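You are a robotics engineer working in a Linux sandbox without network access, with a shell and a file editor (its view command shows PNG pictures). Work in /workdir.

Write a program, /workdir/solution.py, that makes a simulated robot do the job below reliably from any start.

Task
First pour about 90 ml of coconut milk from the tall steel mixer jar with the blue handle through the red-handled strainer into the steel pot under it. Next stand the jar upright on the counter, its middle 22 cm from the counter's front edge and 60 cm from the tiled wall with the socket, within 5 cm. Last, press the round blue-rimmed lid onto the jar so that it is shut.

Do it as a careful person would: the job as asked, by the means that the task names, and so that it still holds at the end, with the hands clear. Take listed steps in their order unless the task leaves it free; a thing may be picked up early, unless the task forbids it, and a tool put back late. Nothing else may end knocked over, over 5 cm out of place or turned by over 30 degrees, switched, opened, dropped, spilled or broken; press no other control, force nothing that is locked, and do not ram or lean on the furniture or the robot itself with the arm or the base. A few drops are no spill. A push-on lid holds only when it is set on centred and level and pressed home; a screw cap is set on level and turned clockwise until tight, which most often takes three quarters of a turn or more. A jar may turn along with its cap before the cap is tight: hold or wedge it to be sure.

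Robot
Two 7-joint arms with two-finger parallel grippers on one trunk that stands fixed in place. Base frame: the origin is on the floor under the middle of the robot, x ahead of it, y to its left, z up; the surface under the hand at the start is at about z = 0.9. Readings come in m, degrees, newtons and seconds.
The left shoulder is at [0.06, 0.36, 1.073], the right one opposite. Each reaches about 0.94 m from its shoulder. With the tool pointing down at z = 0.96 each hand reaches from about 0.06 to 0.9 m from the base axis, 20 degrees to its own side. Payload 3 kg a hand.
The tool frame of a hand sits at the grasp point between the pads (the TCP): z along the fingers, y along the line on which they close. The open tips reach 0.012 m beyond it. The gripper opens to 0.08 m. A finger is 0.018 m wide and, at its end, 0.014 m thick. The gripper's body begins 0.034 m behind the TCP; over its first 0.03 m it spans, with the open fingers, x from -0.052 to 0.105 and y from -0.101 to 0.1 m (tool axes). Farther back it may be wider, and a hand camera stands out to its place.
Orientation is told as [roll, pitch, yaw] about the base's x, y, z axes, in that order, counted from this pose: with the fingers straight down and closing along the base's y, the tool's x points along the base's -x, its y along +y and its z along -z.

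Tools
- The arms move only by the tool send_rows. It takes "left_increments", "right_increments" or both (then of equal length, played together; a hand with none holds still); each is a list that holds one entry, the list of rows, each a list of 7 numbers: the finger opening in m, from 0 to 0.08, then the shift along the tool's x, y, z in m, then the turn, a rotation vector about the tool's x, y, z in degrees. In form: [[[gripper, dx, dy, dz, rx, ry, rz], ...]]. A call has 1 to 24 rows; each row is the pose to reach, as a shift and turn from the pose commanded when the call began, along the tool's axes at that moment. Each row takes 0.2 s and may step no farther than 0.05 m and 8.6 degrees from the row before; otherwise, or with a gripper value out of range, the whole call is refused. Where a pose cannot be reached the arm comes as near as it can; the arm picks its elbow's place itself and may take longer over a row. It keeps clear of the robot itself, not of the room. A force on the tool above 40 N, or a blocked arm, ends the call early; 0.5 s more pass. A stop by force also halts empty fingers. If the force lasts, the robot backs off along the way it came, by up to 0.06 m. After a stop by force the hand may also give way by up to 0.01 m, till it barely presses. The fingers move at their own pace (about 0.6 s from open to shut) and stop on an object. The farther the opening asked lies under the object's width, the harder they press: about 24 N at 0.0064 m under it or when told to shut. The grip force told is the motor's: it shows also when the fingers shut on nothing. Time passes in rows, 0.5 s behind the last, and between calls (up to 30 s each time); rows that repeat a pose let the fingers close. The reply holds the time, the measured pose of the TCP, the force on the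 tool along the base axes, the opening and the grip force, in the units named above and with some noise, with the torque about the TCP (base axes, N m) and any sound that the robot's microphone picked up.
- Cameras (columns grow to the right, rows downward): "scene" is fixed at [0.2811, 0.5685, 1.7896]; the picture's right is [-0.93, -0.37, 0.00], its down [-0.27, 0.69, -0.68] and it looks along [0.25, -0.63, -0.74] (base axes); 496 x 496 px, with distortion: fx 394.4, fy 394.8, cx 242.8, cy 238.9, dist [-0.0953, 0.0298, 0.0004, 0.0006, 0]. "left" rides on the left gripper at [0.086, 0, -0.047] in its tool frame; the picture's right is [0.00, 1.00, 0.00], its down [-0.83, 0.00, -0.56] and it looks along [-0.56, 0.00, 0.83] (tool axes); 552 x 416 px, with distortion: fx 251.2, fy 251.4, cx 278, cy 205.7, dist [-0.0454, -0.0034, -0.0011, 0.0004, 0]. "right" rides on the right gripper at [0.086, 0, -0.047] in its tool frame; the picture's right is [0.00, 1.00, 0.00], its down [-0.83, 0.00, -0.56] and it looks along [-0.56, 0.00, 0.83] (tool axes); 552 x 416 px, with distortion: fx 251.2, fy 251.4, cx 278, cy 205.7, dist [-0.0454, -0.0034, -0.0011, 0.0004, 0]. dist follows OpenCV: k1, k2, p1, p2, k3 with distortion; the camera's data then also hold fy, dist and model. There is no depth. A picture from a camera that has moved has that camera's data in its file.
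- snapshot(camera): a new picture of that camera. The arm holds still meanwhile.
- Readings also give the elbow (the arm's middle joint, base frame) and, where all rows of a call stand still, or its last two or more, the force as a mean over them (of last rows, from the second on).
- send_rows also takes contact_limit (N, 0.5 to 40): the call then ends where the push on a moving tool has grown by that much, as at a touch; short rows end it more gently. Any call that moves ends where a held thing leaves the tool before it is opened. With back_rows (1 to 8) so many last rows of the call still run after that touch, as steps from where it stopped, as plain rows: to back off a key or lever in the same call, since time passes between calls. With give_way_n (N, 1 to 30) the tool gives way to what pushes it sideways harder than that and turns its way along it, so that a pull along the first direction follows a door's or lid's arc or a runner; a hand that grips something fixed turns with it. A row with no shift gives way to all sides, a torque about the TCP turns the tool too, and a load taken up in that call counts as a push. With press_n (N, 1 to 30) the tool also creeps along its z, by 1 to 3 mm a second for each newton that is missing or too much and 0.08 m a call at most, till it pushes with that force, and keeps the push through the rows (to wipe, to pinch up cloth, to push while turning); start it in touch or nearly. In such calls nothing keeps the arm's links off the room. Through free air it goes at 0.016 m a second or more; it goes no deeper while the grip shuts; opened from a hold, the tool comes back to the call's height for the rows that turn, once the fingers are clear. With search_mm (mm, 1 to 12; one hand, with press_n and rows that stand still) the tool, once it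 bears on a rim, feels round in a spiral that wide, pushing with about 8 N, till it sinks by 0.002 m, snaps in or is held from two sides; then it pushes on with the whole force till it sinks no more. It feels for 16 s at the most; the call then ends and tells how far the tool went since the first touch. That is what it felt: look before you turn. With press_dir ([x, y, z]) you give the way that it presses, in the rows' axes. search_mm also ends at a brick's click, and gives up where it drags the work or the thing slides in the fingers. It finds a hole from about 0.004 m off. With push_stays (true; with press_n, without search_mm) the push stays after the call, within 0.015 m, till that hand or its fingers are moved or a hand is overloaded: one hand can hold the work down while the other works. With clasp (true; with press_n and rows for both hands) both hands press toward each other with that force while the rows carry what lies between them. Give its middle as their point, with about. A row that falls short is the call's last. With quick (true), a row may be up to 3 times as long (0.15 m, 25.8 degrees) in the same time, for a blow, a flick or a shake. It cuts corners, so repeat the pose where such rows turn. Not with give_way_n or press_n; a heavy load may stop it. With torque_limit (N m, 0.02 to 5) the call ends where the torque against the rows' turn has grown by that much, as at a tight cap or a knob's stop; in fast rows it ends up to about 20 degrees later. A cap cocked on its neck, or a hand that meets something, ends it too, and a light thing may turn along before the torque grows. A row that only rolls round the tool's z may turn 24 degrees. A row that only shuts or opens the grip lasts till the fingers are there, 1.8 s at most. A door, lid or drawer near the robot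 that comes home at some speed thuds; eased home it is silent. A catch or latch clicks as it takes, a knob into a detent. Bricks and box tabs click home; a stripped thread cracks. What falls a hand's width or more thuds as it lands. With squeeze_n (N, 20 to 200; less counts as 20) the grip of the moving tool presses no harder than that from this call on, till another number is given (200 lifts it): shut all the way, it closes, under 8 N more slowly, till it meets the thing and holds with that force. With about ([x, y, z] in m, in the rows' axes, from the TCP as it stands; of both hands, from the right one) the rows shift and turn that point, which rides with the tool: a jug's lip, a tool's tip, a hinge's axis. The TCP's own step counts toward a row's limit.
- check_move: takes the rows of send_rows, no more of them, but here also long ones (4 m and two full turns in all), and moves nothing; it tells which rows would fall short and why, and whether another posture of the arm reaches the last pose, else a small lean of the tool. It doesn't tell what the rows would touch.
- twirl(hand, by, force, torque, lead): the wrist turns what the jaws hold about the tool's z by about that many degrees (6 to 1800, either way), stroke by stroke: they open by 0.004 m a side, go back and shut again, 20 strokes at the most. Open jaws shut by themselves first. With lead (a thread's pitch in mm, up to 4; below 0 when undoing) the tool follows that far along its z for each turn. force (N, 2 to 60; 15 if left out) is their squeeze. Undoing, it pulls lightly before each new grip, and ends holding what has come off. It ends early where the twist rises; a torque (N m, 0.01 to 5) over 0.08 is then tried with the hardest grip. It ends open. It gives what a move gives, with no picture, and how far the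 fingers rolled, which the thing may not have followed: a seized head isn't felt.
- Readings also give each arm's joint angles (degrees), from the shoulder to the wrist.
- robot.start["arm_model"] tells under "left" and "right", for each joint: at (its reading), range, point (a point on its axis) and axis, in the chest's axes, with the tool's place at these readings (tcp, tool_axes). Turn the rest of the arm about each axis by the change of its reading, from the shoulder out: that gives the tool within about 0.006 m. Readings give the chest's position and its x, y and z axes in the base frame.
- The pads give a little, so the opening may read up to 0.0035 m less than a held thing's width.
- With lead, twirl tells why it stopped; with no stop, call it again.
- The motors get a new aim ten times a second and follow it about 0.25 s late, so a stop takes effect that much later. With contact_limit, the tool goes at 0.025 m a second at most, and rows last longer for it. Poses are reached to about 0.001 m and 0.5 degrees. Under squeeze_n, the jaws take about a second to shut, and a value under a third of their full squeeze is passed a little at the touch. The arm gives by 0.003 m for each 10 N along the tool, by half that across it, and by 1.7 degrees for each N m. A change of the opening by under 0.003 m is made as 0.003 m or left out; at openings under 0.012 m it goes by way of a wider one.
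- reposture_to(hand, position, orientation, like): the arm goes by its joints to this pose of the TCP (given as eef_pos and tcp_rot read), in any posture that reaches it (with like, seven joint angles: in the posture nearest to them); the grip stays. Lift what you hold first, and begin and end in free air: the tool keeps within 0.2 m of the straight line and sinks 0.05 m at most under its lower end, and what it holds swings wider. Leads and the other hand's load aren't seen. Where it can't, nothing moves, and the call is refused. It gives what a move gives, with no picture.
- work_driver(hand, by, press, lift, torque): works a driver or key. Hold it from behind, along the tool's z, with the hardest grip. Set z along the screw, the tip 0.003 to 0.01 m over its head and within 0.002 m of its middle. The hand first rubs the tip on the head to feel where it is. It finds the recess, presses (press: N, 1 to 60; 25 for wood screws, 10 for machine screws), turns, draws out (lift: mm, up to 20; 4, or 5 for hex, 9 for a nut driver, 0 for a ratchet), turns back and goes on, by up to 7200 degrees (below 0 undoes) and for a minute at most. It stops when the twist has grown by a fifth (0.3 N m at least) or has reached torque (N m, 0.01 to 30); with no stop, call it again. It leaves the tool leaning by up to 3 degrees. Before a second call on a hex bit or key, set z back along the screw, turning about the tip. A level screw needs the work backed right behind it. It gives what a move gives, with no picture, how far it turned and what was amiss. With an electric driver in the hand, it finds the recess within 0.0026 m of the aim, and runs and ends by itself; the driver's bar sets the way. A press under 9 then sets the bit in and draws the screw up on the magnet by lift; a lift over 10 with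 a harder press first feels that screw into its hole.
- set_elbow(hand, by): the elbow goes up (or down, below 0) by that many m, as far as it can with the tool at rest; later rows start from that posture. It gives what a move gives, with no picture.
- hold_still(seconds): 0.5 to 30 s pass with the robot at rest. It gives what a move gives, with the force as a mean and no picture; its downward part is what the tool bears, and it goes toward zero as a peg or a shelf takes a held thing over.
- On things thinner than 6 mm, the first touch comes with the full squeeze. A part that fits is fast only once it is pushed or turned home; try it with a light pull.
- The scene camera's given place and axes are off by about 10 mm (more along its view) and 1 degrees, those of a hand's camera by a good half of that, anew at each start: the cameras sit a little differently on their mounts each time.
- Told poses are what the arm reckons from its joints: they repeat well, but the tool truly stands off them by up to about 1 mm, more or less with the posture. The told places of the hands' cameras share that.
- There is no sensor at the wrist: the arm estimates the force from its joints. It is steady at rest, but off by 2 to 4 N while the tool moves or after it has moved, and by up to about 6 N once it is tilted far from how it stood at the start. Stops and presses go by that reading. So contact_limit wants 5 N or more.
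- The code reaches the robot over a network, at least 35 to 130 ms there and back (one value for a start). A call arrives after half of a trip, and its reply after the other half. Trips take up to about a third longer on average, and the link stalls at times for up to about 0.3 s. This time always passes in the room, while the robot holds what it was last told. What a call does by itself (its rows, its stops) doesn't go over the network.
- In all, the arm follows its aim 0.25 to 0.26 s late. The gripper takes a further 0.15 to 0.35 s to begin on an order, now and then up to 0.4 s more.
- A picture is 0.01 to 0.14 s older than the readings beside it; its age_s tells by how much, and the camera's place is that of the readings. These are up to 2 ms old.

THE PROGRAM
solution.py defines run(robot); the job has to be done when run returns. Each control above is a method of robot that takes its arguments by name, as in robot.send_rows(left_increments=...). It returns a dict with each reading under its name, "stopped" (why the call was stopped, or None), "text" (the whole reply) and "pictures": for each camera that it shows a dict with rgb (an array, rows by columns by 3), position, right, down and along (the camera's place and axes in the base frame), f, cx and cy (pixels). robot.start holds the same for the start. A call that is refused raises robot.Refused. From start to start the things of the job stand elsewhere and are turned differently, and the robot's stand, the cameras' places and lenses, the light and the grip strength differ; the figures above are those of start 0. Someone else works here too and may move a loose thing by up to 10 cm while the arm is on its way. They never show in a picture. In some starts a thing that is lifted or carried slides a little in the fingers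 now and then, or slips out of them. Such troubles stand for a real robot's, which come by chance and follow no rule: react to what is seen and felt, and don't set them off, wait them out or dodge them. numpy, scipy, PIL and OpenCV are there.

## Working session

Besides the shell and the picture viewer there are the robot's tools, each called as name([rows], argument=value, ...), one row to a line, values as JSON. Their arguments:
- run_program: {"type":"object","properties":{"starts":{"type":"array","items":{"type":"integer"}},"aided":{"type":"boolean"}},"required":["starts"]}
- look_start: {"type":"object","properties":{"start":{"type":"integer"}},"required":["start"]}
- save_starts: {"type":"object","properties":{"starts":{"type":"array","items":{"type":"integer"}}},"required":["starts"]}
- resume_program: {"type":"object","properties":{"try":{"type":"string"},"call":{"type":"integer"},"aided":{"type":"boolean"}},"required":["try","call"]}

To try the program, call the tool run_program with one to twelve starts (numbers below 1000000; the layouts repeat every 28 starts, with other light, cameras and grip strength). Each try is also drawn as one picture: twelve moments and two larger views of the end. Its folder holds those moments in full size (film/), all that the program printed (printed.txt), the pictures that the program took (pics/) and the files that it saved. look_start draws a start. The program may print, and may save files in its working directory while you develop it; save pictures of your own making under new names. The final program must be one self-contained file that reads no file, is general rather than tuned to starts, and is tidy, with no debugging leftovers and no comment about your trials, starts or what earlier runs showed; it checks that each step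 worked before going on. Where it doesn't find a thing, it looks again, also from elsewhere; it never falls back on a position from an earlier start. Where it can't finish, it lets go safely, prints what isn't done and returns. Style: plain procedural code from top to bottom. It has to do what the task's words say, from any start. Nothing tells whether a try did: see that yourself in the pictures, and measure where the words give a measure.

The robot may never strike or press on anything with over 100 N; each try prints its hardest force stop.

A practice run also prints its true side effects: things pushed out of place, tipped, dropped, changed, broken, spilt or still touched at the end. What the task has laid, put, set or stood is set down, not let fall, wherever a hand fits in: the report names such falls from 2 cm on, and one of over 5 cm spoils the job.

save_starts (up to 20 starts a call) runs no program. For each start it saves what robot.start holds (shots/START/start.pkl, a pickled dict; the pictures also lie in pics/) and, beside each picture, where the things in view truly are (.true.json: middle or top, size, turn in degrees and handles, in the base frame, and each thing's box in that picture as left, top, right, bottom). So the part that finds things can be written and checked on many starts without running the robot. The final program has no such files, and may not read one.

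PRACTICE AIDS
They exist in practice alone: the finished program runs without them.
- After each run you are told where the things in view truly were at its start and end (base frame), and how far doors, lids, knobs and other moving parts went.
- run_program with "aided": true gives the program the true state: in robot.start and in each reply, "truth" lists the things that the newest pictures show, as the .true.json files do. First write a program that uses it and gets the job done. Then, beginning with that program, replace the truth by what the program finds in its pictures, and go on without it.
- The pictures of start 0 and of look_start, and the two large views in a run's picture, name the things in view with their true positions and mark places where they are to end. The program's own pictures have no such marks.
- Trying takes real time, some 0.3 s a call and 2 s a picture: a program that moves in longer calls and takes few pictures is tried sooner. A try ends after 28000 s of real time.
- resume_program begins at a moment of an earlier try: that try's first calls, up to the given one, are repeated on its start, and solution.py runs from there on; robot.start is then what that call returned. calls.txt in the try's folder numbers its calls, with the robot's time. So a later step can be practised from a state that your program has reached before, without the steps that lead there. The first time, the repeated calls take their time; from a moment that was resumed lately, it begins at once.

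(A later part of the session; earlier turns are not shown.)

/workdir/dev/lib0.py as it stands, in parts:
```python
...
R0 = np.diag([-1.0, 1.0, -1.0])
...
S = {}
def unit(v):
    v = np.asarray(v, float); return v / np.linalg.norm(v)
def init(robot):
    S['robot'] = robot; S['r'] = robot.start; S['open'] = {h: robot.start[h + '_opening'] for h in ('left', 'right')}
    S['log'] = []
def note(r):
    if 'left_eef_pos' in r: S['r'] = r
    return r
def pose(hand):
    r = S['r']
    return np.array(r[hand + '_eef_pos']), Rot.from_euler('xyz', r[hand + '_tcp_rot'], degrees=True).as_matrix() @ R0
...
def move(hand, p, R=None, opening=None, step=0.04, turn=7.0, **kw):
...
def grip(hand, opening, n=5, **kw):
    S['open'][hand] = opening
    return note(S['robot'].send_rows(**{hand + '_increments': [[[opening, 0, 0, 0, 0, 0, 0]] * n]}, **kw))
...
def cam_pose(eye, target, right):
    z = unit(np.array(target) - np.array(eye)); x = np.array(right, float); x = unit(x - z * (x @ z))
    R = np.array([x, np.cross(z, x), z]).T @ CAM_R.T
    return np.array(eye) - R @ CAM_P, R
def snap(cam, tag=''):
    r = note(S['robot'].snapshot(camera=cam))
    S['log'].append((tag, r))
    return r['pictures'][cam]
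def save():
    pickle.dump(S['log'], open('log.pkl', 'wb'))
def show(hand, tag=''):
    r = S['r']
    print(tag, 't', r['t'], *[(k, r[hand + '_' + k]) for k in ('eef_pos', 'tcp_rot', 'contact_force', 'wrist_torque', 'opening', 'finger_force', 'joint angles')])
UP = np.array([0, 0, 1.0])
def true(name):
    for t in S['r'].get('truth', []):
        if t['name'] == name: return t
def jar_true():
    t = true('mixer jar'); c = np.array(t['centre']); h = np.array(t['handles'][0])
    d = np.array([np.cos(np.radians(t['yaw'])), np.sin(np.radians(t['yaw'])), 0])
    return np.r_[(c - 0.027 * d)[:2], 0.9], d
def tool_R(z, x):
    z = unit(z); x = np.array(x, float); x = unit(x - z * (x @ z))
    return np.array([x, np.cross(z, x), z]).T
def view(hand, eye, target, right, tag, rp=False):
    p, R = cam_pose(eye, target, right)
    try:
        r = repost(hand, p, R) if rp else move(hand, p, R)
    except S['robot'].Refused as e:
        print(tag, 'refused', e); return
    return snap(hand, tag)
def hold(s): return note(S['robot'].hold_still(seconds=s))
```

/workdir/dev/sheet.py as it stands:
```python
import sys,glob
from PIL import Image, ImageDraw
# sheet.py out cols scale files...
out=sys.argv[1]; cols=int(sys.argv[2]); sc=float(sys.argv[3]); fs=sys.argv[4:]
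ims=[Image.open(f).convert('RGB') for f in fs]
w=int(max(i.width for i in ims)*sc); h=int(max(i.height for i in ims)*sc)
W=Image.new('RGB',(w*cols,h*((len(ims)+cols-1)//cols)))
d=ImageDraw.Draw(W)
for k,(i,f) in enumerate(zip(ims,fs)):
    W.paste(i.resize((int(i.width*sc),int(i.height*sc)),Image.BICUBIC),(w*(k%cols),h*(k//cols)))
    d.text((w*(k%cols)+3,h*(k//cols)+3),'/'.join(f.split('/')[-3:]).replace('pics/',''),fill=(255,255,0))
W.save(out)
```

```bash
cd /workdir/runs/005_start0; cut -c1-330 printed.txt | head -8; cd pics; python3 /workdir/dev/sheet.py /workdir/dev/z0.png 3 1.0 $(ls *.png | grep -v 000_ | sed -n '2,4p;7,9p;12,14p')
```

```text
down at t 7.1 ('eef_pos', [0.4195, -0.1087, 1.0791]) ('tcp_rot', [-0.1, 0.0, 95.6]) ('contact_force', [0.8, -4.0, -0.2]) ('wrist_torque', [0.36, 0.02, 0.19]) ('opening', 0.08) ('finger_force', 0.2) ('joint angles', [64.4, -21.7, -27.3, 137.7, -11.1, 62.1, -51.6])
down shut t 9.5 ('eef_pos', [0.4196, -0.1088, 1.0793]) ('tcp_rot', [-0.1, 0.0, 95.6]) ('contact_force', [0.9, -4.4, -0.4]) ('wrist_torque', [0.34, 0.04, 0.18]) ('opening', 0.034) ('finger_force', 23.7) ('joint angles', [64.4, -21.7, -27.3, 137.7, -11.1, 62.1, -51.6])
down lifted t 13.2 ('eef_pos', [0.4197, -0.1079, 1.0989]) ('tcp_rot', [0.1, 0.3, 96.0]) ('contact_force', [0.6, -1.7, -7.6]) ('wrist_torque', [-0.14, 0.06, -0.13]) ('opening', 0.034) ('finger_force', 23.9) ('joint angles', [66.0, -22.7, -28.1, 135.2, -11.7, 65.7, -51.4])
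{'name': 'mixer jar', 'centre': [0.411, -0.033, 1.017], 'size': [0.194, 0.14, 0.215], 'yaw': -84.0, 'tilt': 7, 'foot_top_z': [0.897, 1.136], 'handles': [[0.42, -0.115, 1.059]]}
{'name': 'mixer jar', 'centre': [0.411, -0.033, 1.017], 'size': [0.194, 0.14, 0.215], 'yaw': -84.0, 'tilt': 7, 'foot_top_z': [0.897, 1.136], 'handles': [[0.42, -0.115, 1.059]]}
{'name': 'mixer jar', 'centre': [0.411, -0.025, 1.008], 'size': [0.194, 0.14, 0.215], 'yaw': -84.0, 'tilt': 0, 'foot_top_z': [0.9, 1.115], 'handles': [[0.42, -0.112, 1.039]]}
dip45 at t 32.8 ('eef_pos', [0.4205, -0.1125, 1.0595]) ('tcp_rot', [-0.3, 49.9, -84.2]) ('contact_force', [-0.7, -1.3, 0.3]) ('wrist_torque', [-0.02, -0.1, -0.1]) ('opening', 0.08) ('finger_force', 0.0) ('joint angles', [-4.5, -22.7, 22.1, 149.0, 68.1, 64.7, 61.6])
dip45 shut t 34.8 ('eef_pos', [0.4204, -0.1121, 1.0596]) ('tcp_rot', [0.2, 50.0, -83.9]) ('contact_force', [-0.2, -1.8, -0.2]) ('wrist_torque', [0.04, -0.07, -0.06]) ('opening', 0.034) ('finger_force', 23.9) ('joint angles', [-4.4, -22.8, 22.1, 149.2, 68.5, 64.4, 61.2])
```

View /workdir/dev/z0.png

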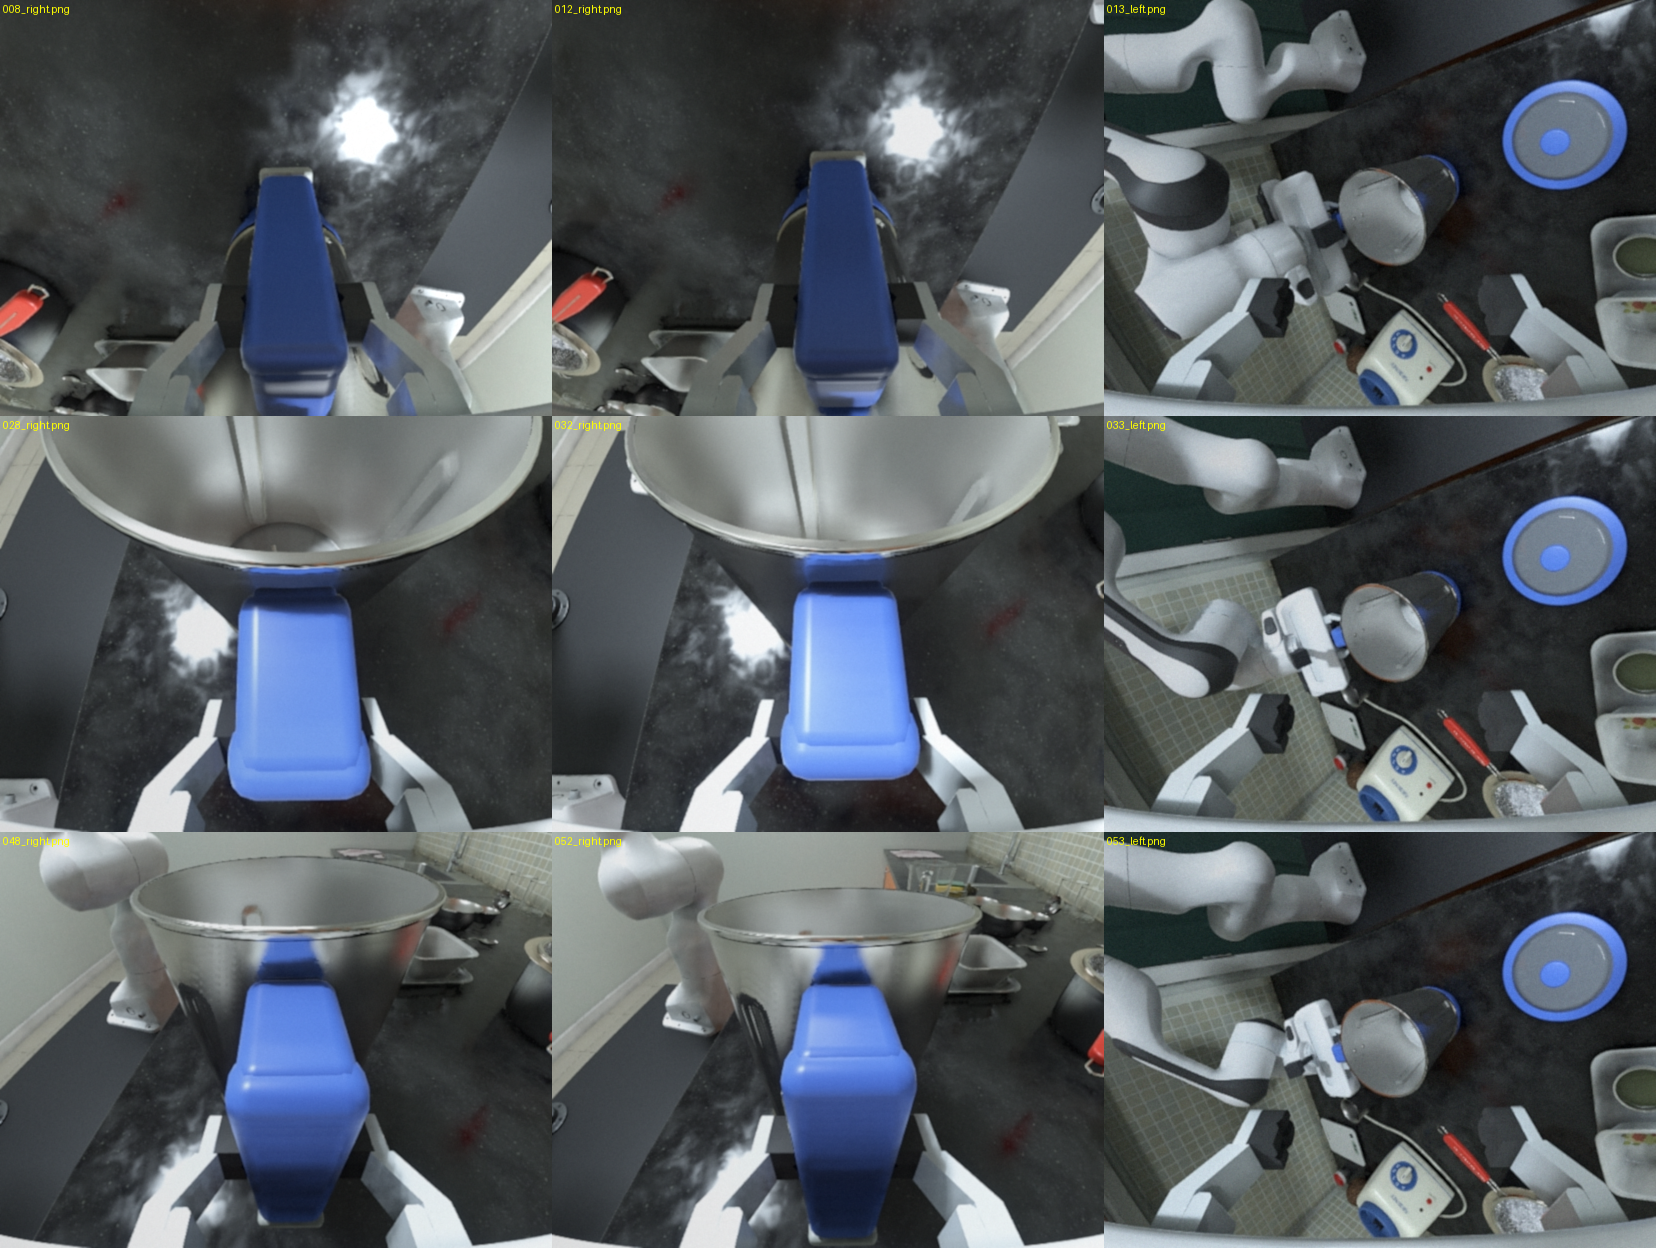

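```bash
cd /workdir/dev; cat >> lib0.py <<'E'
def turn(axis, deg): return Rot.from_rotvec(unit(axis) * deg, degrees=True).as_matrix()
def path(hand, poses, **kw):
    for i in range(0, len(poses), 24):
        p0, Rc = pose(hand)
        rows = [[S['open'][hand], *(Rc.T @ (p - p0)).tolist(), *Rot.from_matrix(Rc.T @ R).as_rotvec(degrees=True).tolist()] for p, R in poses[i:i + 24]]
        r = note(S['robot'].send_rows(**{hand + '_increments': [rows]}, **kw))
        if r['stopped']: print('stopped', r['stopped']); break
    return r
def jt(tag):
    t = true('mixer jar')
    if t is None: print(tag, 'no truth'); return
    p, R = pose('left'); c = np.array(t['centre']); h = np.array(t['handles'][0])
    print(tag, 'tilt', t['tilt'], 'yaw', t['yaw'], 'tooltilt', round(np.degrees(np.arccos(-R[2, 2])), 1), 'c', np.round(R.T @ (c - p), 4), 'h', np.round(R.T @ (h - p), 4), t['foot_top_z'], S['r']['left_contact_force'], S['r']['left_wrist_torque'], S['r']['left_opening'], S['r']['left_joint angles'])
E
cat > e4.py <<'E'
def run(robot):
    init(robot)
    J, d = jar_true()
    view('right', [0.3, -0.25, 1.2], J + [0, 0.0, 0.2], [0, 1, 0], 'obs')
    R = tool_R(-UP, np.cross(d, -UP))
    if R[0, 0] > 0: R = tool_R(-UP, -R[:, 0])
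    g = J + d * 0.094 + UP * 0.186
    move('left', g + 0.1 * UP, R); move('left', g, R, step=0.01, contact_limit=10); snap('right'); jt('at')
    grip('left', 0.0); snap('right'); snap('left'); jt('shut')
    move('left', g + 0.03 * UP, R, step=0.003); hold(1); snap('right'); snap('left'); jt('lifted')
    hold(10); snap('right'); jt('held')
    move('left', g + 0.10 * UP, R, step=0.01); hold(1); snap('right'); jt('higher')
    move('left', g + 0.08 * UP, R, step=0.01); hold(1); snap('right'); jt('lower')
    g2 = g + 0.08 * UP
    for a in (15, 30, 45, 55, 30, 0):
        move('left', g2, turn(np.cross(d, UP), a) @ R, turn=2.0); hold(1); snap('right'); jt('tilt %d' % a)
    move('left', g, R, step=0.004); snap('right'); jt('down')
    grip('left', 0.08); move('left', g + 0.1 * UP, R, step=0.02); snap('right'); jt('free')
    save()
E
cat lib0.py e4.py > ../solution.py
```

```text
(no output)
```

run_program(starts=[0], aided=true)

```text
start 0: the program ran to its end; ended at 70 s after 43 calls; force stops 0; side effects: none; picture: runs/006_start0/film.png
truly, at the start (base frame, m): mixer jar middle [0.411, -0.024, 1.008], turned -84.0 degrees; steel pot middle [0.813, 0.161, 0.95], turned -90.0 degrees; black granite counter top [0.7, 0.1, 0.9], turned -90.0 degrees; square bowl middle [0.641, 0.317, 0.932], turned -79.0 degrees; strainer middle [0.747, 0.106, 0.976], turned -139.0 degrees; chilli paste bowl middle [0.535, 0.297, 0.918], turned -90.0 degrees; steel tumbler middle [0.644, -0.287, 0.953], turned -90.0 degrees; square plate middle [0.596, 0.356, 0.908], turned -85.0 degrees; coconut pulp middle [0.811, 0.16, 0.967]; mixer jar lid middle [0.36, 0.2, 0.925], turned -90.0 degrees; mixer speed dial middle [0.824, -0.156, 0.989],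 turned to -0.0 degrees (shut 0.0, open 105.0); mixer coupler middle [0.928, -0.202, 1.084], turned to -0.0 degrees (shut 0.0, open 360.0); peeled garlic clove middle [0.53, -0.431, 0.908]; garlic bowl middle [0.52, -0.43, 0.912], turned -90.0 degrees; peeled garlic clove middle [0.51, -0.428, 0.908]; mixer cord middle [0.797, -0.323, 0.918]
truly, at the end (base frame, m): mixer jar middle [0.409, -0.027, 1.008], turned -84.0 degrees; steel pot middle [0.813, 0.161, 0.95], turned -90.0 degrees; black granite counter top [0.7, 0.1, 0.9], turned -90.0 degrees; steel tumbler middle [0.644, -0.287, 0.953], turned -90.0 degrees; mixer jar lid middle [0.36, 0.2, 0.925], turned -90.0 degrees; peeled garlic clove middle [0.51, -0.428, 0.908]; garlic bowl middle [0.52, -0.43, 0.912], turned -90.0 degrees; peeled garlic clove middle [0.53, -0.431, 0.908]
truly, parts that move: mixer speed dial turns from 0 (shut) to 105 (open) degrees: -0 at the start, -0 to -0 on the way, -0 at the end; mixer coupler turns from 0 (shut) to 360 (open) degrees: -0 at the start, -0 to -0 on the way, -0 at the end
4.0 tooltilt 0.1 c [-0.      0.0671  0.0777] h [ 0.0005 -0.0193  0.0467] [0.9, 1.115] [-1.1, 0.0, 0.7] [0.02, 0.34, -0.01] 0.0574 [22.7, 4.7, 29.7, 111.2, -2.6, 64.7, 59.1]
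lifted tilt 4 yaw -84.0 tooltilt 0.2 c [-0.0001  0.0624  0.0853] h [-0.     -0.0221  0.0464] [0.916, 1.146] [1.7, -0.8, -7.8] [-0.24, 0.21, 0.17] 0.0571 [22.7, 3.9, 29.6, 107.5, -1.8, 69.2, 59.0]
held tilt 4 yaw -84.0 tooltilt 0.2 c [-0.0002  0.0624  0.0853] h [ 0.     -0.0221  0.0464] [0.916, 1.146] [1.6, -0.8, -7.8] [-0.23, 0.21, 0.17] 0.0571 [22.7, 3.9, 29.6, 107.5, -1.8, 69.2, 59.0]
higher tilt 4 yaw -84.0 tooltilt 0.3 c [0.     0.0613 0.0855] h [ 0.0002 -0.023   0.0471] [0.985, 1.215] [2.2, 4.0, -10.9] [-0.63, 0.18, 0.02] 0.0571 [22.7, 2.6, 29.5, 98.8, -1.4, 79.2, 58.6]
lower tilt 5 yaw -84.0 tooltilt 0.7 c [0.0005 0.0619 0.0864] h [ 0.0007 -0.023   0.0472] [0.964, 1.197] [1.5, 2.8, -7.3] [-0.89, 0.23, 0.08] 0.0571 [22.6, 2.3, 29.4, 101.9, -0.6, 75.7, 58.2]
tilt 15 tilt 19 yaw -85.0 tooltilt 14.3 c [0.0003 0.0612 0.0867] h [ 0.0004 -0.0224  0.0471] [0.933, 1.201] [-0.4, -2.0, -6.8] [-0.33, 0.09, 0.08] 0.0571 [21.3, -5.4, 27.2, 113.5, 12.0, 59.8, 49.0]
tilt 30 tilt 35 yaw -84.0 tooltilt 30.1 c [-0.0003  0.0622  0.0858] h [ 0.0005 -0.022   0.0467] [0.916, 1.204] [-0.1, -1.7, -8.0] [0.17, 0.18, 0.42] 0.0571 [23.1, -10.7, 23.6, 123.5, 31.3, 45.5, 35.2]
tilt 45 tilt 50 yaw -84.0 tooltilt 45.1 c [0.0002 0.0623 0.0859] h [ 0.0005 -0.022   0.0473] [0.918, 1.205] [-0.5, -3.6, -4.8] [0.59, 0.16, 0.3] 0.0571 [27.9, -13.2, 19.3, 129.9, 55.0, 36.0, 15.7]
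tilt 55 tilt 59 yaw -84.0 tooltilt 55.0 c [0.0007 0.0626 0.086 ] h [ 0.0003 -0.0218  0.0478] [0.927, 1.204] [-1.0, -3.1, -5.5] [0.59, 0.08, 0.36] 0.057 [31.2, -13.4, 16.3, 131.9, 73.7, 33.4, -0.8]
tilt 30 tilt 34 yaw -84.0 tooltilt 30.1 c [0.0007 0.0626 0.0862] h [ 0.001  -0.0225  0.0477] [0.918, 1.205] [0.2, -2.8, -6.8] [0.09, 0.2, 0.07] 0.057 [23.2, -10.6, 23.5, 123.2, 31.2, 45.8, 35.6]
tilt 0 tilt 5 yaw -84.0 tooltilt 0.4 c [0.0008 0.0616 0.0867] h [-0.     -0.0221  0.0481] [0.964, 1.195] [1.1, 0.3, -8.4] [-0.39, 0.26, 0.21] 0.0571 [22.8, 2.4, 29.3, 102.0, -1.2, 75.5, 58.0]
down tilt 1 yaw -84.0 tooltilt 2.0 c [0.0003 0.0634 0.0844] h [ 0.0007 -0.0218  0.0474] [0.899, 1.119] [-1.0, -4.1, 5.3] [0.38, 0.32, 0.23] 0.057 [23.7, 5.6, 29.3, 109.0, -4.0, 67.9, 60.7]
free tilt 0 yaw -84.0 tooltilt 2.2 c [0.0033 0.0651 0.1697] h [ 0.0029 -0.0235  0.1421] [0.9, 1.115] [1.0, -2.7, -0.4] [0.14, 0.11, 0.13] 0.08 [22.3, 0.0, 28.6, 102.8, 1.0, 75.2, 56.3]
```

```bash
cd /workdir/dev; cat >> lib0.py <<'E'
def jar_R(phi, theta):
    """columns: handle direction, tangent, axis"""
    return turn(UP, phi) @ turn([0, 1, 0], -theta)
E
cat > e5.py <<'E'
def run(robot):
    init(robot)
    J, d = jar_true(); P = np.array(true('steel pot')['centre']); P[2] = 0
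    psi = true('mixer jar')['yaw']
    view('right', J + [0, 0, 0.33], J, [0, 1, 0], 'level0')
    move('right', [0.35, -0.25, 1.2])
    R = tool_R(-UP, np.cross(d, -UP))
    if R[0, 0] < 0: R = tool_R(-UP, -R[:, 0])
    g = J + d * 0.094 + UP * 0.186
    p0, Rs = pose('left')
    move('left', [0.45, 0.1, 1.3], turn(UP, -90) @ Rs)
    move('left', g + 0.1 * UP, R); move('left', g, R, step=0.01, contact_limit=10); snap('right'); jt('at')
    grip('left', 0.0)
    move('left', g + 0.03 * UP, R, step=0.005)
    move('left', g + 0.13 * UP, R, step=0.02); snap('right'); jt('lifted')
    Rj = jar_R(psi, 4.0); G = Rj.T @ R
    off = np.array([0.094 + 0.069, 0, 0.182 - 0.215])
    def tool(lip, phi, th):
        Rj = jar_R(phi, th); return lip + Rj @ off, Rj @ G
    lip0 = g + 0.13 * UP - Rj @ off
    phi = -10; e = np.array([np.cos(np.radians(phi)), np.sin(np.radians(phi)), 0])
    lip1 = np.array([0.48, 0.12, 1.22]); lip2 = P + 0.02 * e + 1.13 * UP
    def leg(a, b, n): return [tool(*[x + (y - x) * k / n for x, y in zip(a, b)]) for k in range(1, n + 1)]
    path('left', leg((lip0, psi, 4), (lip1, phi, 25), 20)); snap('right'); jt('turned')
    path('left', leg((lip1, phi, 25), (lip2, phi, 58), 20)); snap('right'); jt('over')
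    lip3 = P + 0.02 * e + 1.055 * UP
    path('left', leg((lip2, phi, 58), (lip3, phi, 68), 10))
    view('right', [0.62, 0.0, 1.17], lip3 + 0.03 * e, [0.6, -0.8, 0], 'watch', False) if 0 else view('right', [0.62, 0.03, 1.14], lip3 + 0.03 * e, [-0.6, 0.8, 0], 'watch'); show('right'); jt('68')
    snap('left'); snap('scene')
    for th in np.arange(69, 81, 1.0):
        path('left', leg((lip3, phi, th - 1), (lip3, phi, th), 2)); snap('right', 'th %.1f' % th); jt('th %.1f' % th)
        hold(2); snap('right', 'th %.1f +' % th)
    snap('left'); snap('scene')
    path('left', leg((lip3, phi, 80), (lip3, phi, 68), 6)); snap('right', 'back')
    move('right', [0.4, -0.25, 1.2])
    path('left', leg((lip3, phi, 68), (lip2, phi, 58), 10))
    path('left', leg((lip2, phi, 58), (lip1, phi, 25), 20))
    path('left', leg((lip1, phi, 25), (lip0, psi, 4), 20)); snap('right'); jt('back')
    move('left', g + 0.02 * UP, R, step=0.02); move('left', g, R, step=0.004, contact_limit=12)
    grip('left', 0.08); move('left', g + 0.1 * UP, R, step=0.02); snap('right'); jt('free')
    move('left', [0.45, 0.3, 1.3])
    move('right', [0.4, -0.2, 1.25])
    view('right', J + [0, 0, 0.33], J, [0, 1, 0], 'level1')
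    save()
E
cat lib0.py e5.py > ../solution.py
```

```text
(no output)
```

run_program(starts=[0], aided=true)

```text
start 0: the program crashed; ended at 19 s after 12 calls; force stops 1, the hardest at 40 N; side effects: none; picture: runs/007_start0/film.png
truly, at the start (base frame, m): mixer jar middle [0.411, -0.024, 1.008], turned -84.0 degrees; steel pot middle [0.813, 0.161, 0.95], turned -90.0 degrees; black granite counter top [0.7, 0.1, 0.9], turned -90.0 degrees; square bowl middle [0.641, 0.317, 0.932], turned -79.0 degrees; strainer middle [0.747, 0.106, 0.976], turned -139.0 degrees; chilli paste bowl middle [0.535, 0.297, 0.918], turned -90.0 degrees; steel tumbler middle [0.644, -0.287, 0.953], turned -90.0 degrees; square plate middle [0.596, 0.356, 0.908], turned -85.0 degrees; coconut pulp middle [0.811, 0.16, 0.967]; mixer jar lid middle [0.36, 0.2, 0.925], turned -90.0 degrees; mixer speed dial middle [0.824, -0.156, 0.989], turned to -0.0 degrees (shut 0.0, open 105.0); mixer coupler middle [0.928, -0.202, 1.084], turned to -0.0 degrees (shut 0.0, open 360.0); peeled garlic clove middle [0.53, -0.431, 0.908]; garlic bowl middle [0.52, -0.43, 0.912], turned -90.0 degrees; peeled garlic clove middle [0.51, -0.428, 0.908]; mixer cord middle [0.797, -0.323, 0.918]
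truly, at the end (base frame, m): mixer jar middle [0.411, -0.024, 1.008], turned -84.0 degrees; steel pot middle [0.813, 0.161, 0.95], turned -90.0 degrees; black granite counter top [0.7, 0.1, 0.9], turned -90.0 degrees; steel tumbler middle [0.644, -0.287, 0.953], turned -90.0 degrees; mixer jar lid middle [0.36, 0.2, 0.925], turned -90.0 degrees; garlic bowl middle [0.52, -0.43, 0.912], turned -90.0 degrees; mixer speed dial middle [0.824, -0.156, 0.989], turned to -0.0 degrees (shut 0.0, open 105.0); strainer middle [0.747, 0.106, 0.976], turned -139.0 degrees
truly, parts that move: mixer speed dial turns from 0 (shut) to 105 (open) degrees: -0 at the start, -0 to -0 on the way, -0 at the end; mixer coupler turns from 0 (shut) to 360 (open) degrees: -0 at the start, -0 to -0 on the way, -0 at the end
stopped stopped in row 2 (left hand): the force on the tool changed by as much as was asked (hand on the other arm); the commanded pose now lies on the row's line, as far along as the tool got
at tilt 0 yaw -84.0 tooltilt 5.8 c [ 0.0022 -0.0786  0.1744] h [-0.0041  0.01    0.1511] [0.9, 1.115] [0.5, -1.3, -0.5] [0.1, 0.24, 0.07] 0.08 [30.3, 1.1, 18.7, 100.6, 5.0, 76.0, -123.6]
stopped stopped in row 4 (right hand): the force on the tool passed its limit at 40 N (the readings are from after the stop) (hand on the other arm); the commanded pose is now the measured one
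lifted tilt 0 yaw -84.0 tooltilt 2.3 c [ 0.0031 -0.0596  0.1288] h [-0.0004  0.0259  0.0955] [0.9, 1.115] [0.1, -0.1, -1.4] [-0.05, 0.07, 0.16] 0.0 [31.4, 4.0, 20.1, 103.8, -0.8, 74.7, -121.3]
Traceback (most recent call last):
  File "solution.py", line 110, in run
    path('left', leg((lip0, psi, 4), (lip1, phi, 25), 20)); snap('right'); jt('turned')
    ~~~~^^^^^^^^^^^^^^^^^^^^^^^^^^^^^^^^^^^^^^^^^^^^^^^^^^
  File "solution.py", line 76, in path
    r = note(S['robot'].send_rows(**{hand + '_increments': [rows]}, **kw))
             ~~~~~~~~~~~~~~~~~~~~^^^^^^^^^^^^^^^^^^^^^^^^^^^^^^^^^^^^^^^^
Refused: row 1 steps farther than a row can; nothing moved
```

```bash
cd /workdir/dev; python3 - <<'E'
s=open('e5.py').read()
s=s.replace("    move('right', [0.35, -0.25, 1.2])\n","    move('right', [0.4, -0.15, 1.19], R0); move('right', [0.33, -0.45, 1.15], turn([1,0,0], 0) @ R0); show('right')\n")
s=s.replace("view('right', [0.62, 0.0, 1.17], lip3 + 0.03 * e, [0.6, -0.8, 0], 'watch', False) if 0 else view('right', [0.62, 0.03, 1.14], lip3 + 0.03 * e, [-0.6, 0.8, 0], 'watch')","move('right', [0.5, -0.2, 1.17], turn([0,1,0], -30) @ R0); view('right', [0.6, -0.01, 1.13], lip3 + 0.03 * e, [-0.6, 0.8, 0], 'watch')")
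s=s.replace("    move('right', [0.4, -0.25, 1.2])\n","    move('right', [0.5, -0.2, 1.17], turn([0,1,0], -30) @ R0); move('right', [0.33, -0.45, 1.15], R0)\n")
s=s.replace("move('right', [0.4, -0.2, 1.25])","move('right', [0.4, -0.15, 1.19])")
s=s.replace("snap('right'); jt('turned')","snap('left'); jt('turned')").replace("snap('right'); jt('over')","snap('left'); jt('over')").replace("snap('right'); jt('lifted')","snap('left'); jt('lifted')").replace("snap('right'); jt('back')","snap('left'); jt('back')")
open('e5.py','w').write(s)
E
cat lib0.py e5.py > ../solution.py
```

```text
(no output)
```

run_program(starts=[0], aided=true)

```text
start 0: the program crashed; ended at 39 s after 23 calls; force stops 0; side effects: jar tipped; jar is still touched; picture: runs/008_start0/film.png
truly, at the start (base frame, m): mixer jar middle [0.411, -0.024, 1.008], turned -84.0 degrees; steel pot middle [0.813, 0.161, 0.95], turned -90.0 degrees; black granite counter top [0.7, 0.1, 0.9], turned -90.0 degrees; square bowl middle [0.641, 0.317, 0.932], turned -79.0 degrees; strainer middle [0.747, 0.106, 0.976], turned -139.0 degrees; chilli paste bowl middle [0.535, 0.297, 0.918], turned -90.0 degrees; steel tumbler middle [0.644, -0.287, 0.953], turned -90.0 degrees; square plate middle [0.596, 0.356, 0.908], turned -85.0 degrees; coconut pulp middle [0.811, 0.16, 0.967]; mixer jar lid middle [0.36, 0.2, 0.925], turned -90.0 degrees; mixer speed dial middle [0.824, -0.156, 0.989], turned to -0.0 degrees (shut 0.0, open 105.0); mixer coupler middle [0.928, -0.202, 1.084], turned to -0.0 degrees (shut 0.0, open 360.0); peeled garlic clove middle [0.53, -0.431, 0.908]; garlic bowl middle [0.52, -0.43, 0.912], turned -90.0 degrees; peeled garlic clove middle [0.51,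 -0.428, 0.908]; mixer cord middle [0.797, -0.323, 0.918]
truly, at the end (base frame, m): mixer jar middle [0.962, 0.132, 1.149], turned -11.0 degrees; steel pot middle [0.813, 0.161, 0.95], turned -90.0 degrees; black granite counter top [0.7, 0.1, 0.9], turned -90.0 degrees; strainer middle [0.747, 0.106, 0.976], turned -139.0 degrees; coconut pulp middle [0.811, 0.16, 0.967]; mixer reset button middle [0.89, -0.096, 0.986], slid to -0.0 (shut 0.0, open 0.003); mixer coupler middle [0.928, -0.202, 1.084], turned to -0.0 degrees (shut 0.0, open 360.0); square bowl middle [0.641, 0.317, 0.932], turned -79.0 degrees; chilli paste bowl middle [0.535, 0.297, 0.918], turned -90.0 degrees; mixer grinder middle [0.928, -0.202, 1.0], turned -132.0 degrees; steel tumbler middle [0.644, -0.287, 0.953], turned -90.0 degrees; square plate middle [0.596, 0.356, 0.908], turned -85.0 degrees; mixer jar lid middle [0.36, 0.2, 0.925], turned -90.0 degrees; mixer cord middle [0.797, -0.323, 0.918]
truly, parts that move: mixer speed dial turns from 0 (shut) to 105 (open) degrees: -0 at the start, -0 to -0 on the way, -0 at the end; mixer coupler turns from 0 (shut) to 360 (open) degrees: -0 at the start, -0 to -0 on the way, -0 at the end; socket switch turns from -8 (shut) to 8 (open) degrees: 8 at the start, 8 to 8 on the way, 8 at the end; mixer reset button slides from 0 (shut) to 3 (open) mm: -0 at the start, -0 to -0 on the way, -0 at the end
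 t 6.4 ('eef_pos', [0.3305, -0.4497, 1.1507]) ('tcp_rot', [0.0, 0.1, -0.2]) ('contact_force', [0.7, -0.2, -1.2]) ('wrist_torque', [-0.2, 0.11, -0.03]) ('opening', 0.08) ('finger_force', 0.0) ('joint angles', [3.4, -53.6, -15.7, 149.7, -12.6, 83.1, -4.3])
at tilt 0 yaw -84.0 tooltilt 0.2 c [ 0.0001 -0.067   0.0783] h [-0.001   0.0193  0.047 ] [0.9, 1.115] [-1.4, -1.8, 1.1] [0.1, 0.13, 0.21] 0.08 [31.9, 4.5, 20.2, 111.0, -1.9, 64.9, -121.0]
lifted tilt 4 yaw -85.0 tooltilt 0.4 c [-0.0002 -0.0613  0.0858] h [-0.0009  0.0229  0.0472] [1.015, 1.245] [0.3, -0.6, -9.2] [-0.33, 0.17, 0.05] 0.0571 [31.7, 3.1, 20.7, 93.6, -1.3, 83.9, -121.6]
turned tilt 25 yaw -11.0 tooltilt 20.6 c [ 0.0005 -0.0612  0.0864] h [-0.0002  0.023   0.0475] [1.017, 1.295] [0.1, -0.9, -6.6] [0.09, 0.08, 0.0] 0.0571 [19.3, 2.0, 7.0, 94.7, -6.5, 63.5, -71.9]
over tilt 57 yaw -11.0 tooltilt 52.3 c [ 0.0002 -0.0622  0.0862] h [-0.0003  0.0221  0.048 ] [1.009, 1.291] [0.2, 0.7, -6.5] [-0.08, 0.73, -0.03] 0.0571 [14.3, 55.2, 2.2, 28.5, -8.1, 44.4, -82.0]
 t 38.2 ('eef_pos', [0.6819, 0.0406, 1.1519]) ('tcp_rot', [-1.8, -41.8, 33.2]) ('contact_force', [-1.2, -1.1, -1.8]) ('wrist_torque', [0.03, -0.3, -0.04]) ('opening', 0.08) ('finger_force', 0.0) ('joint angles', [15.0, 15.3, 18.7, 103.6, -15.5, 20.5, 11.3])
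68 tilt 57 yaw -11.0 tooltilt 53.2 c [ 0.0006 -0.063   0.086 ] h [-0.0008  0.0222  0.0479] [1.009, 1.29] [-0.1, 1.1, -6.7] [0.08, 0.82, -0.22] 0.057 [15.1, 55.0, -0.6, 29.6, -5.6, 42.5, -82.6]
Traceback (most recent call last):
  File "solution.py", line 117, in run
    path('left', leg((lip3, phi, th - 1), (lip3, phi, th), 2)); snap('right', 'th %.1f' % th); jt('th %.1f' % th)
    ~~~~^^^^^^^^^^^^^^^^^^^^^^^^^^^^^^^^^^^^^^^^^^^^^^^^^^^^^^
  File "solution.py", line 76, in path
    r = note(S['robot'].send_rows(**{hand + '_increments': [rows]}, **kw))
             ~~~~~~~~~~~~~~~~~~~~^^^^^^^^^^^^^^^^^^^^^^^^^^^^^^^^^^^^^^^^
Refused: row 1 steps farther than a row can; nothing moved
```

```bash
cd /workdir/runs/008_start0; cat calls.txt | tail -12; cd pics; python3 /workdir/dev/sheet.py /workdir/dev/z0.png 3 1.0 $(ls *.png | grep -v 000_)
```

```text
11 23.0 s send_rows
12 23.1 s snapshot
13 27.7 s send_rows
14 27.8 s snapshot
15 32.5 s send_rows
16 32.6 s snapshot
17 33.4 s send_rows
18 35.8 s send_rows
19 38.2 s send_rows
20 38.4 s snapshot
21 38.5 s snapshot
22 38.6 s snapshot
```

View /workdir/dev/z0.png

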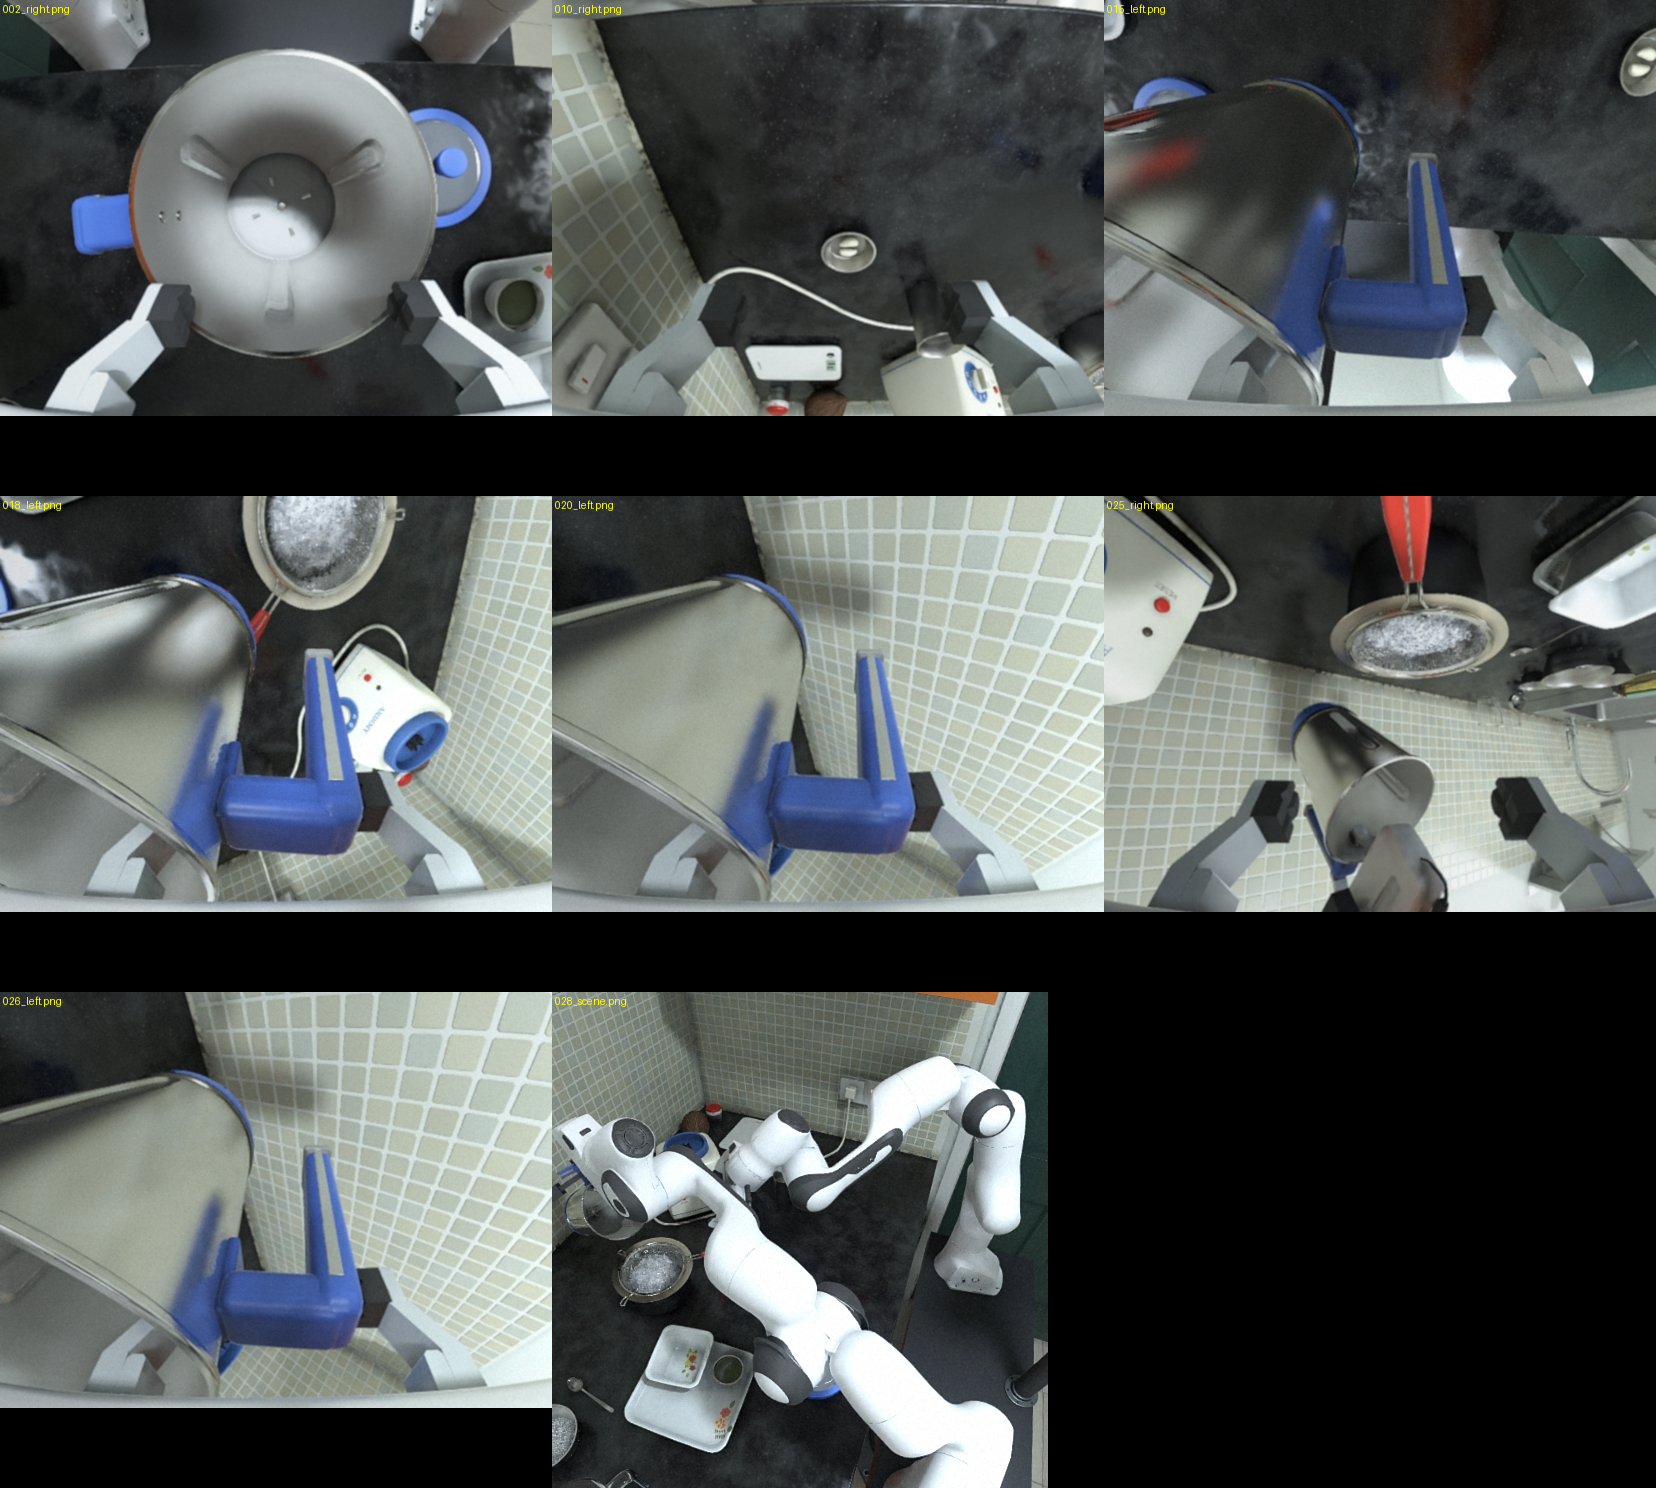

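```bash
cd /workdir/dev; python3 - <<'E'
s=open('lib0.py').read()
s=s.replace("    if 'left_eef_pos' in r: S['r'] = r\n","    if 'left_eef_pos' in r: S['r'] = r\n    extra = {k: v for k, v in r.items() if k not in S['robot'].start and 'joints allow' not in k}\n    if extra: print('EXTRA', extra)\n")
open('lib0.py','w').write(s)
s=open('e5.py').read()
a=s.index("    lip1 = np.array"); b=s.index("    snap('left'); snap('scene')\n    for th")
s=s[:a]+'''    lip1 = np.array([0.45, 0.15, 1.2]); lip2 = P - 0.17 * e + 1.13 * UP; lip25 = P - 0.1 * e + 1.12 * UP
    def leg(a, b, n): return [tool(*[x + (y - x) * k / n for x, y in zip(a, b)]) for k in range(1, n + 1)]
    path('left', leg((lip0, psi, 4), (lip1, phi, 35), 20)); snap('left'); jt('turned')
    path('left', leg((lip1, phi, 35), (lip2, phi, 63), 20)); snap('left'); jt('over')
    lip3 = P + 0.0 * e + 1.06 * UP
    path('left', leg((lip2, phi, 63), (lip25, phi, 63), 6) + leg((lip25, phi, 63), (lip3, phi, 68), 12))
    move('right', [0.5, -0.25, 1.17], turn([1, 0, 0], 45) @ R0)
    view('right', [0.62, 0.01, 1.14], lip3 + 0.05 * e, [0, 0, -1], 'watch'); show('right'); jt('68')
'''+s[b:]
s=s.replace("move('right', [0.5, -0.2, 1.17], turn([0,1,0], -30) @ R0); move('right', [0.33, -0.45, 1.15], R0)","move('right', [0.5, -0.25, 1.17], turn([1, 0, 0], 45) @ R0); move('right', [0.33, -0.45, 1.15], R0)")
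s=s.replace("path('left', leg((lip3, phi, 68), (lip2, phi, 58), 10))","path('left', leg((lip3, phi, 68), (lip25, phi, 63), 10) + leg((lip25, phi, 63), (lip2, phi, 63), 6))")
s=s.replace("leg((lip2, phi, 58), (lip1, phi, 25), 20)","leg((lip2, phi, 63), (lip1, phi, 35), 20)").replace("leg((lip1, phi, 25), (lip0","leg((lip1, phi, 35), (lip0")
open('e5.py','w').write(s)
E
cat lib0.py e5.py > ../solution.py
python3 - <<'E'
import sys; sys.path.insert(0,'/workdir/dev')
from lib0 import *; from kin import *
np.set_printoptions(precision=3,suppress=True)
for right in ([0,0,-1],[0,0,1]):
    p,R=cam_pose([0.62,0.01,1.14],[0.86,0.15,1.06],right); print(p,R)
    q,e=ik('right',p,R,[3,-50,-15,150,-12,83,-4]); print(q,e,fk('right',q)[2])
E
```

```text
[0.67  0.091 1.116] [[-0.052 -0.239  0.97 ]
 [-0.986 -0.139 -0.088]
 [ 0.156 -0.961 -0.228]]
[  12.743   26.899   37.59    99.254 -110.567   59.196   17.825] 8.723071276725845e-06 [[ 0.06  -0.36   1.073]
 [ 0.06  -0.36   1.073]
 [ 0.199 -0.329  1.355]
 [ 0.245 -0.267  1.325]
 [ 0.471  0.03   1.202]
 [ 0.471  0.03   1.202]
 [ 0.573  0.099  1.139]]
[0.715 0.014 1.116] [[-0.884  0.239  0.401]
 [ 0.44   0.139  0.887]
 [ 0.156  0.961 -0.228]]
[ 36.111  21.012 -13.746 101.266 108.983  45.454 -22.384] 1.5407300732152695e-06 [[ 0.06  -0.36   1.073]
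 [ 0.06  -0.36   1.073]
 [ 0.152 -0.293  1.368]
 [ 0.224 -0.265  1.339]
 [ 0.568 -0.129  1.208]
 [ 0.568 -0.129  1.208]
 [ 0.675 -0.075  1.139]]
```

```bash
cd /workdir/dev; sed -i "s/view('right', \[0.62, 0.01, 1.14\], lip3 + 0.05 \* e, \[0, 0, -1\]/view('right', [0.62, 0.01, 1.16], lip3 + 0.05 * e, [0, 0, 1]/" e5.py; cat lib0.py e5.py > ../solution.py; grep -n "watch" e5.py
```

```text
29:    view('right', [0.62, 0.01, 1.16], lip3 + 0.05 * e, [0, 0, 1], 'watch'); show('right'); jt('68')
```

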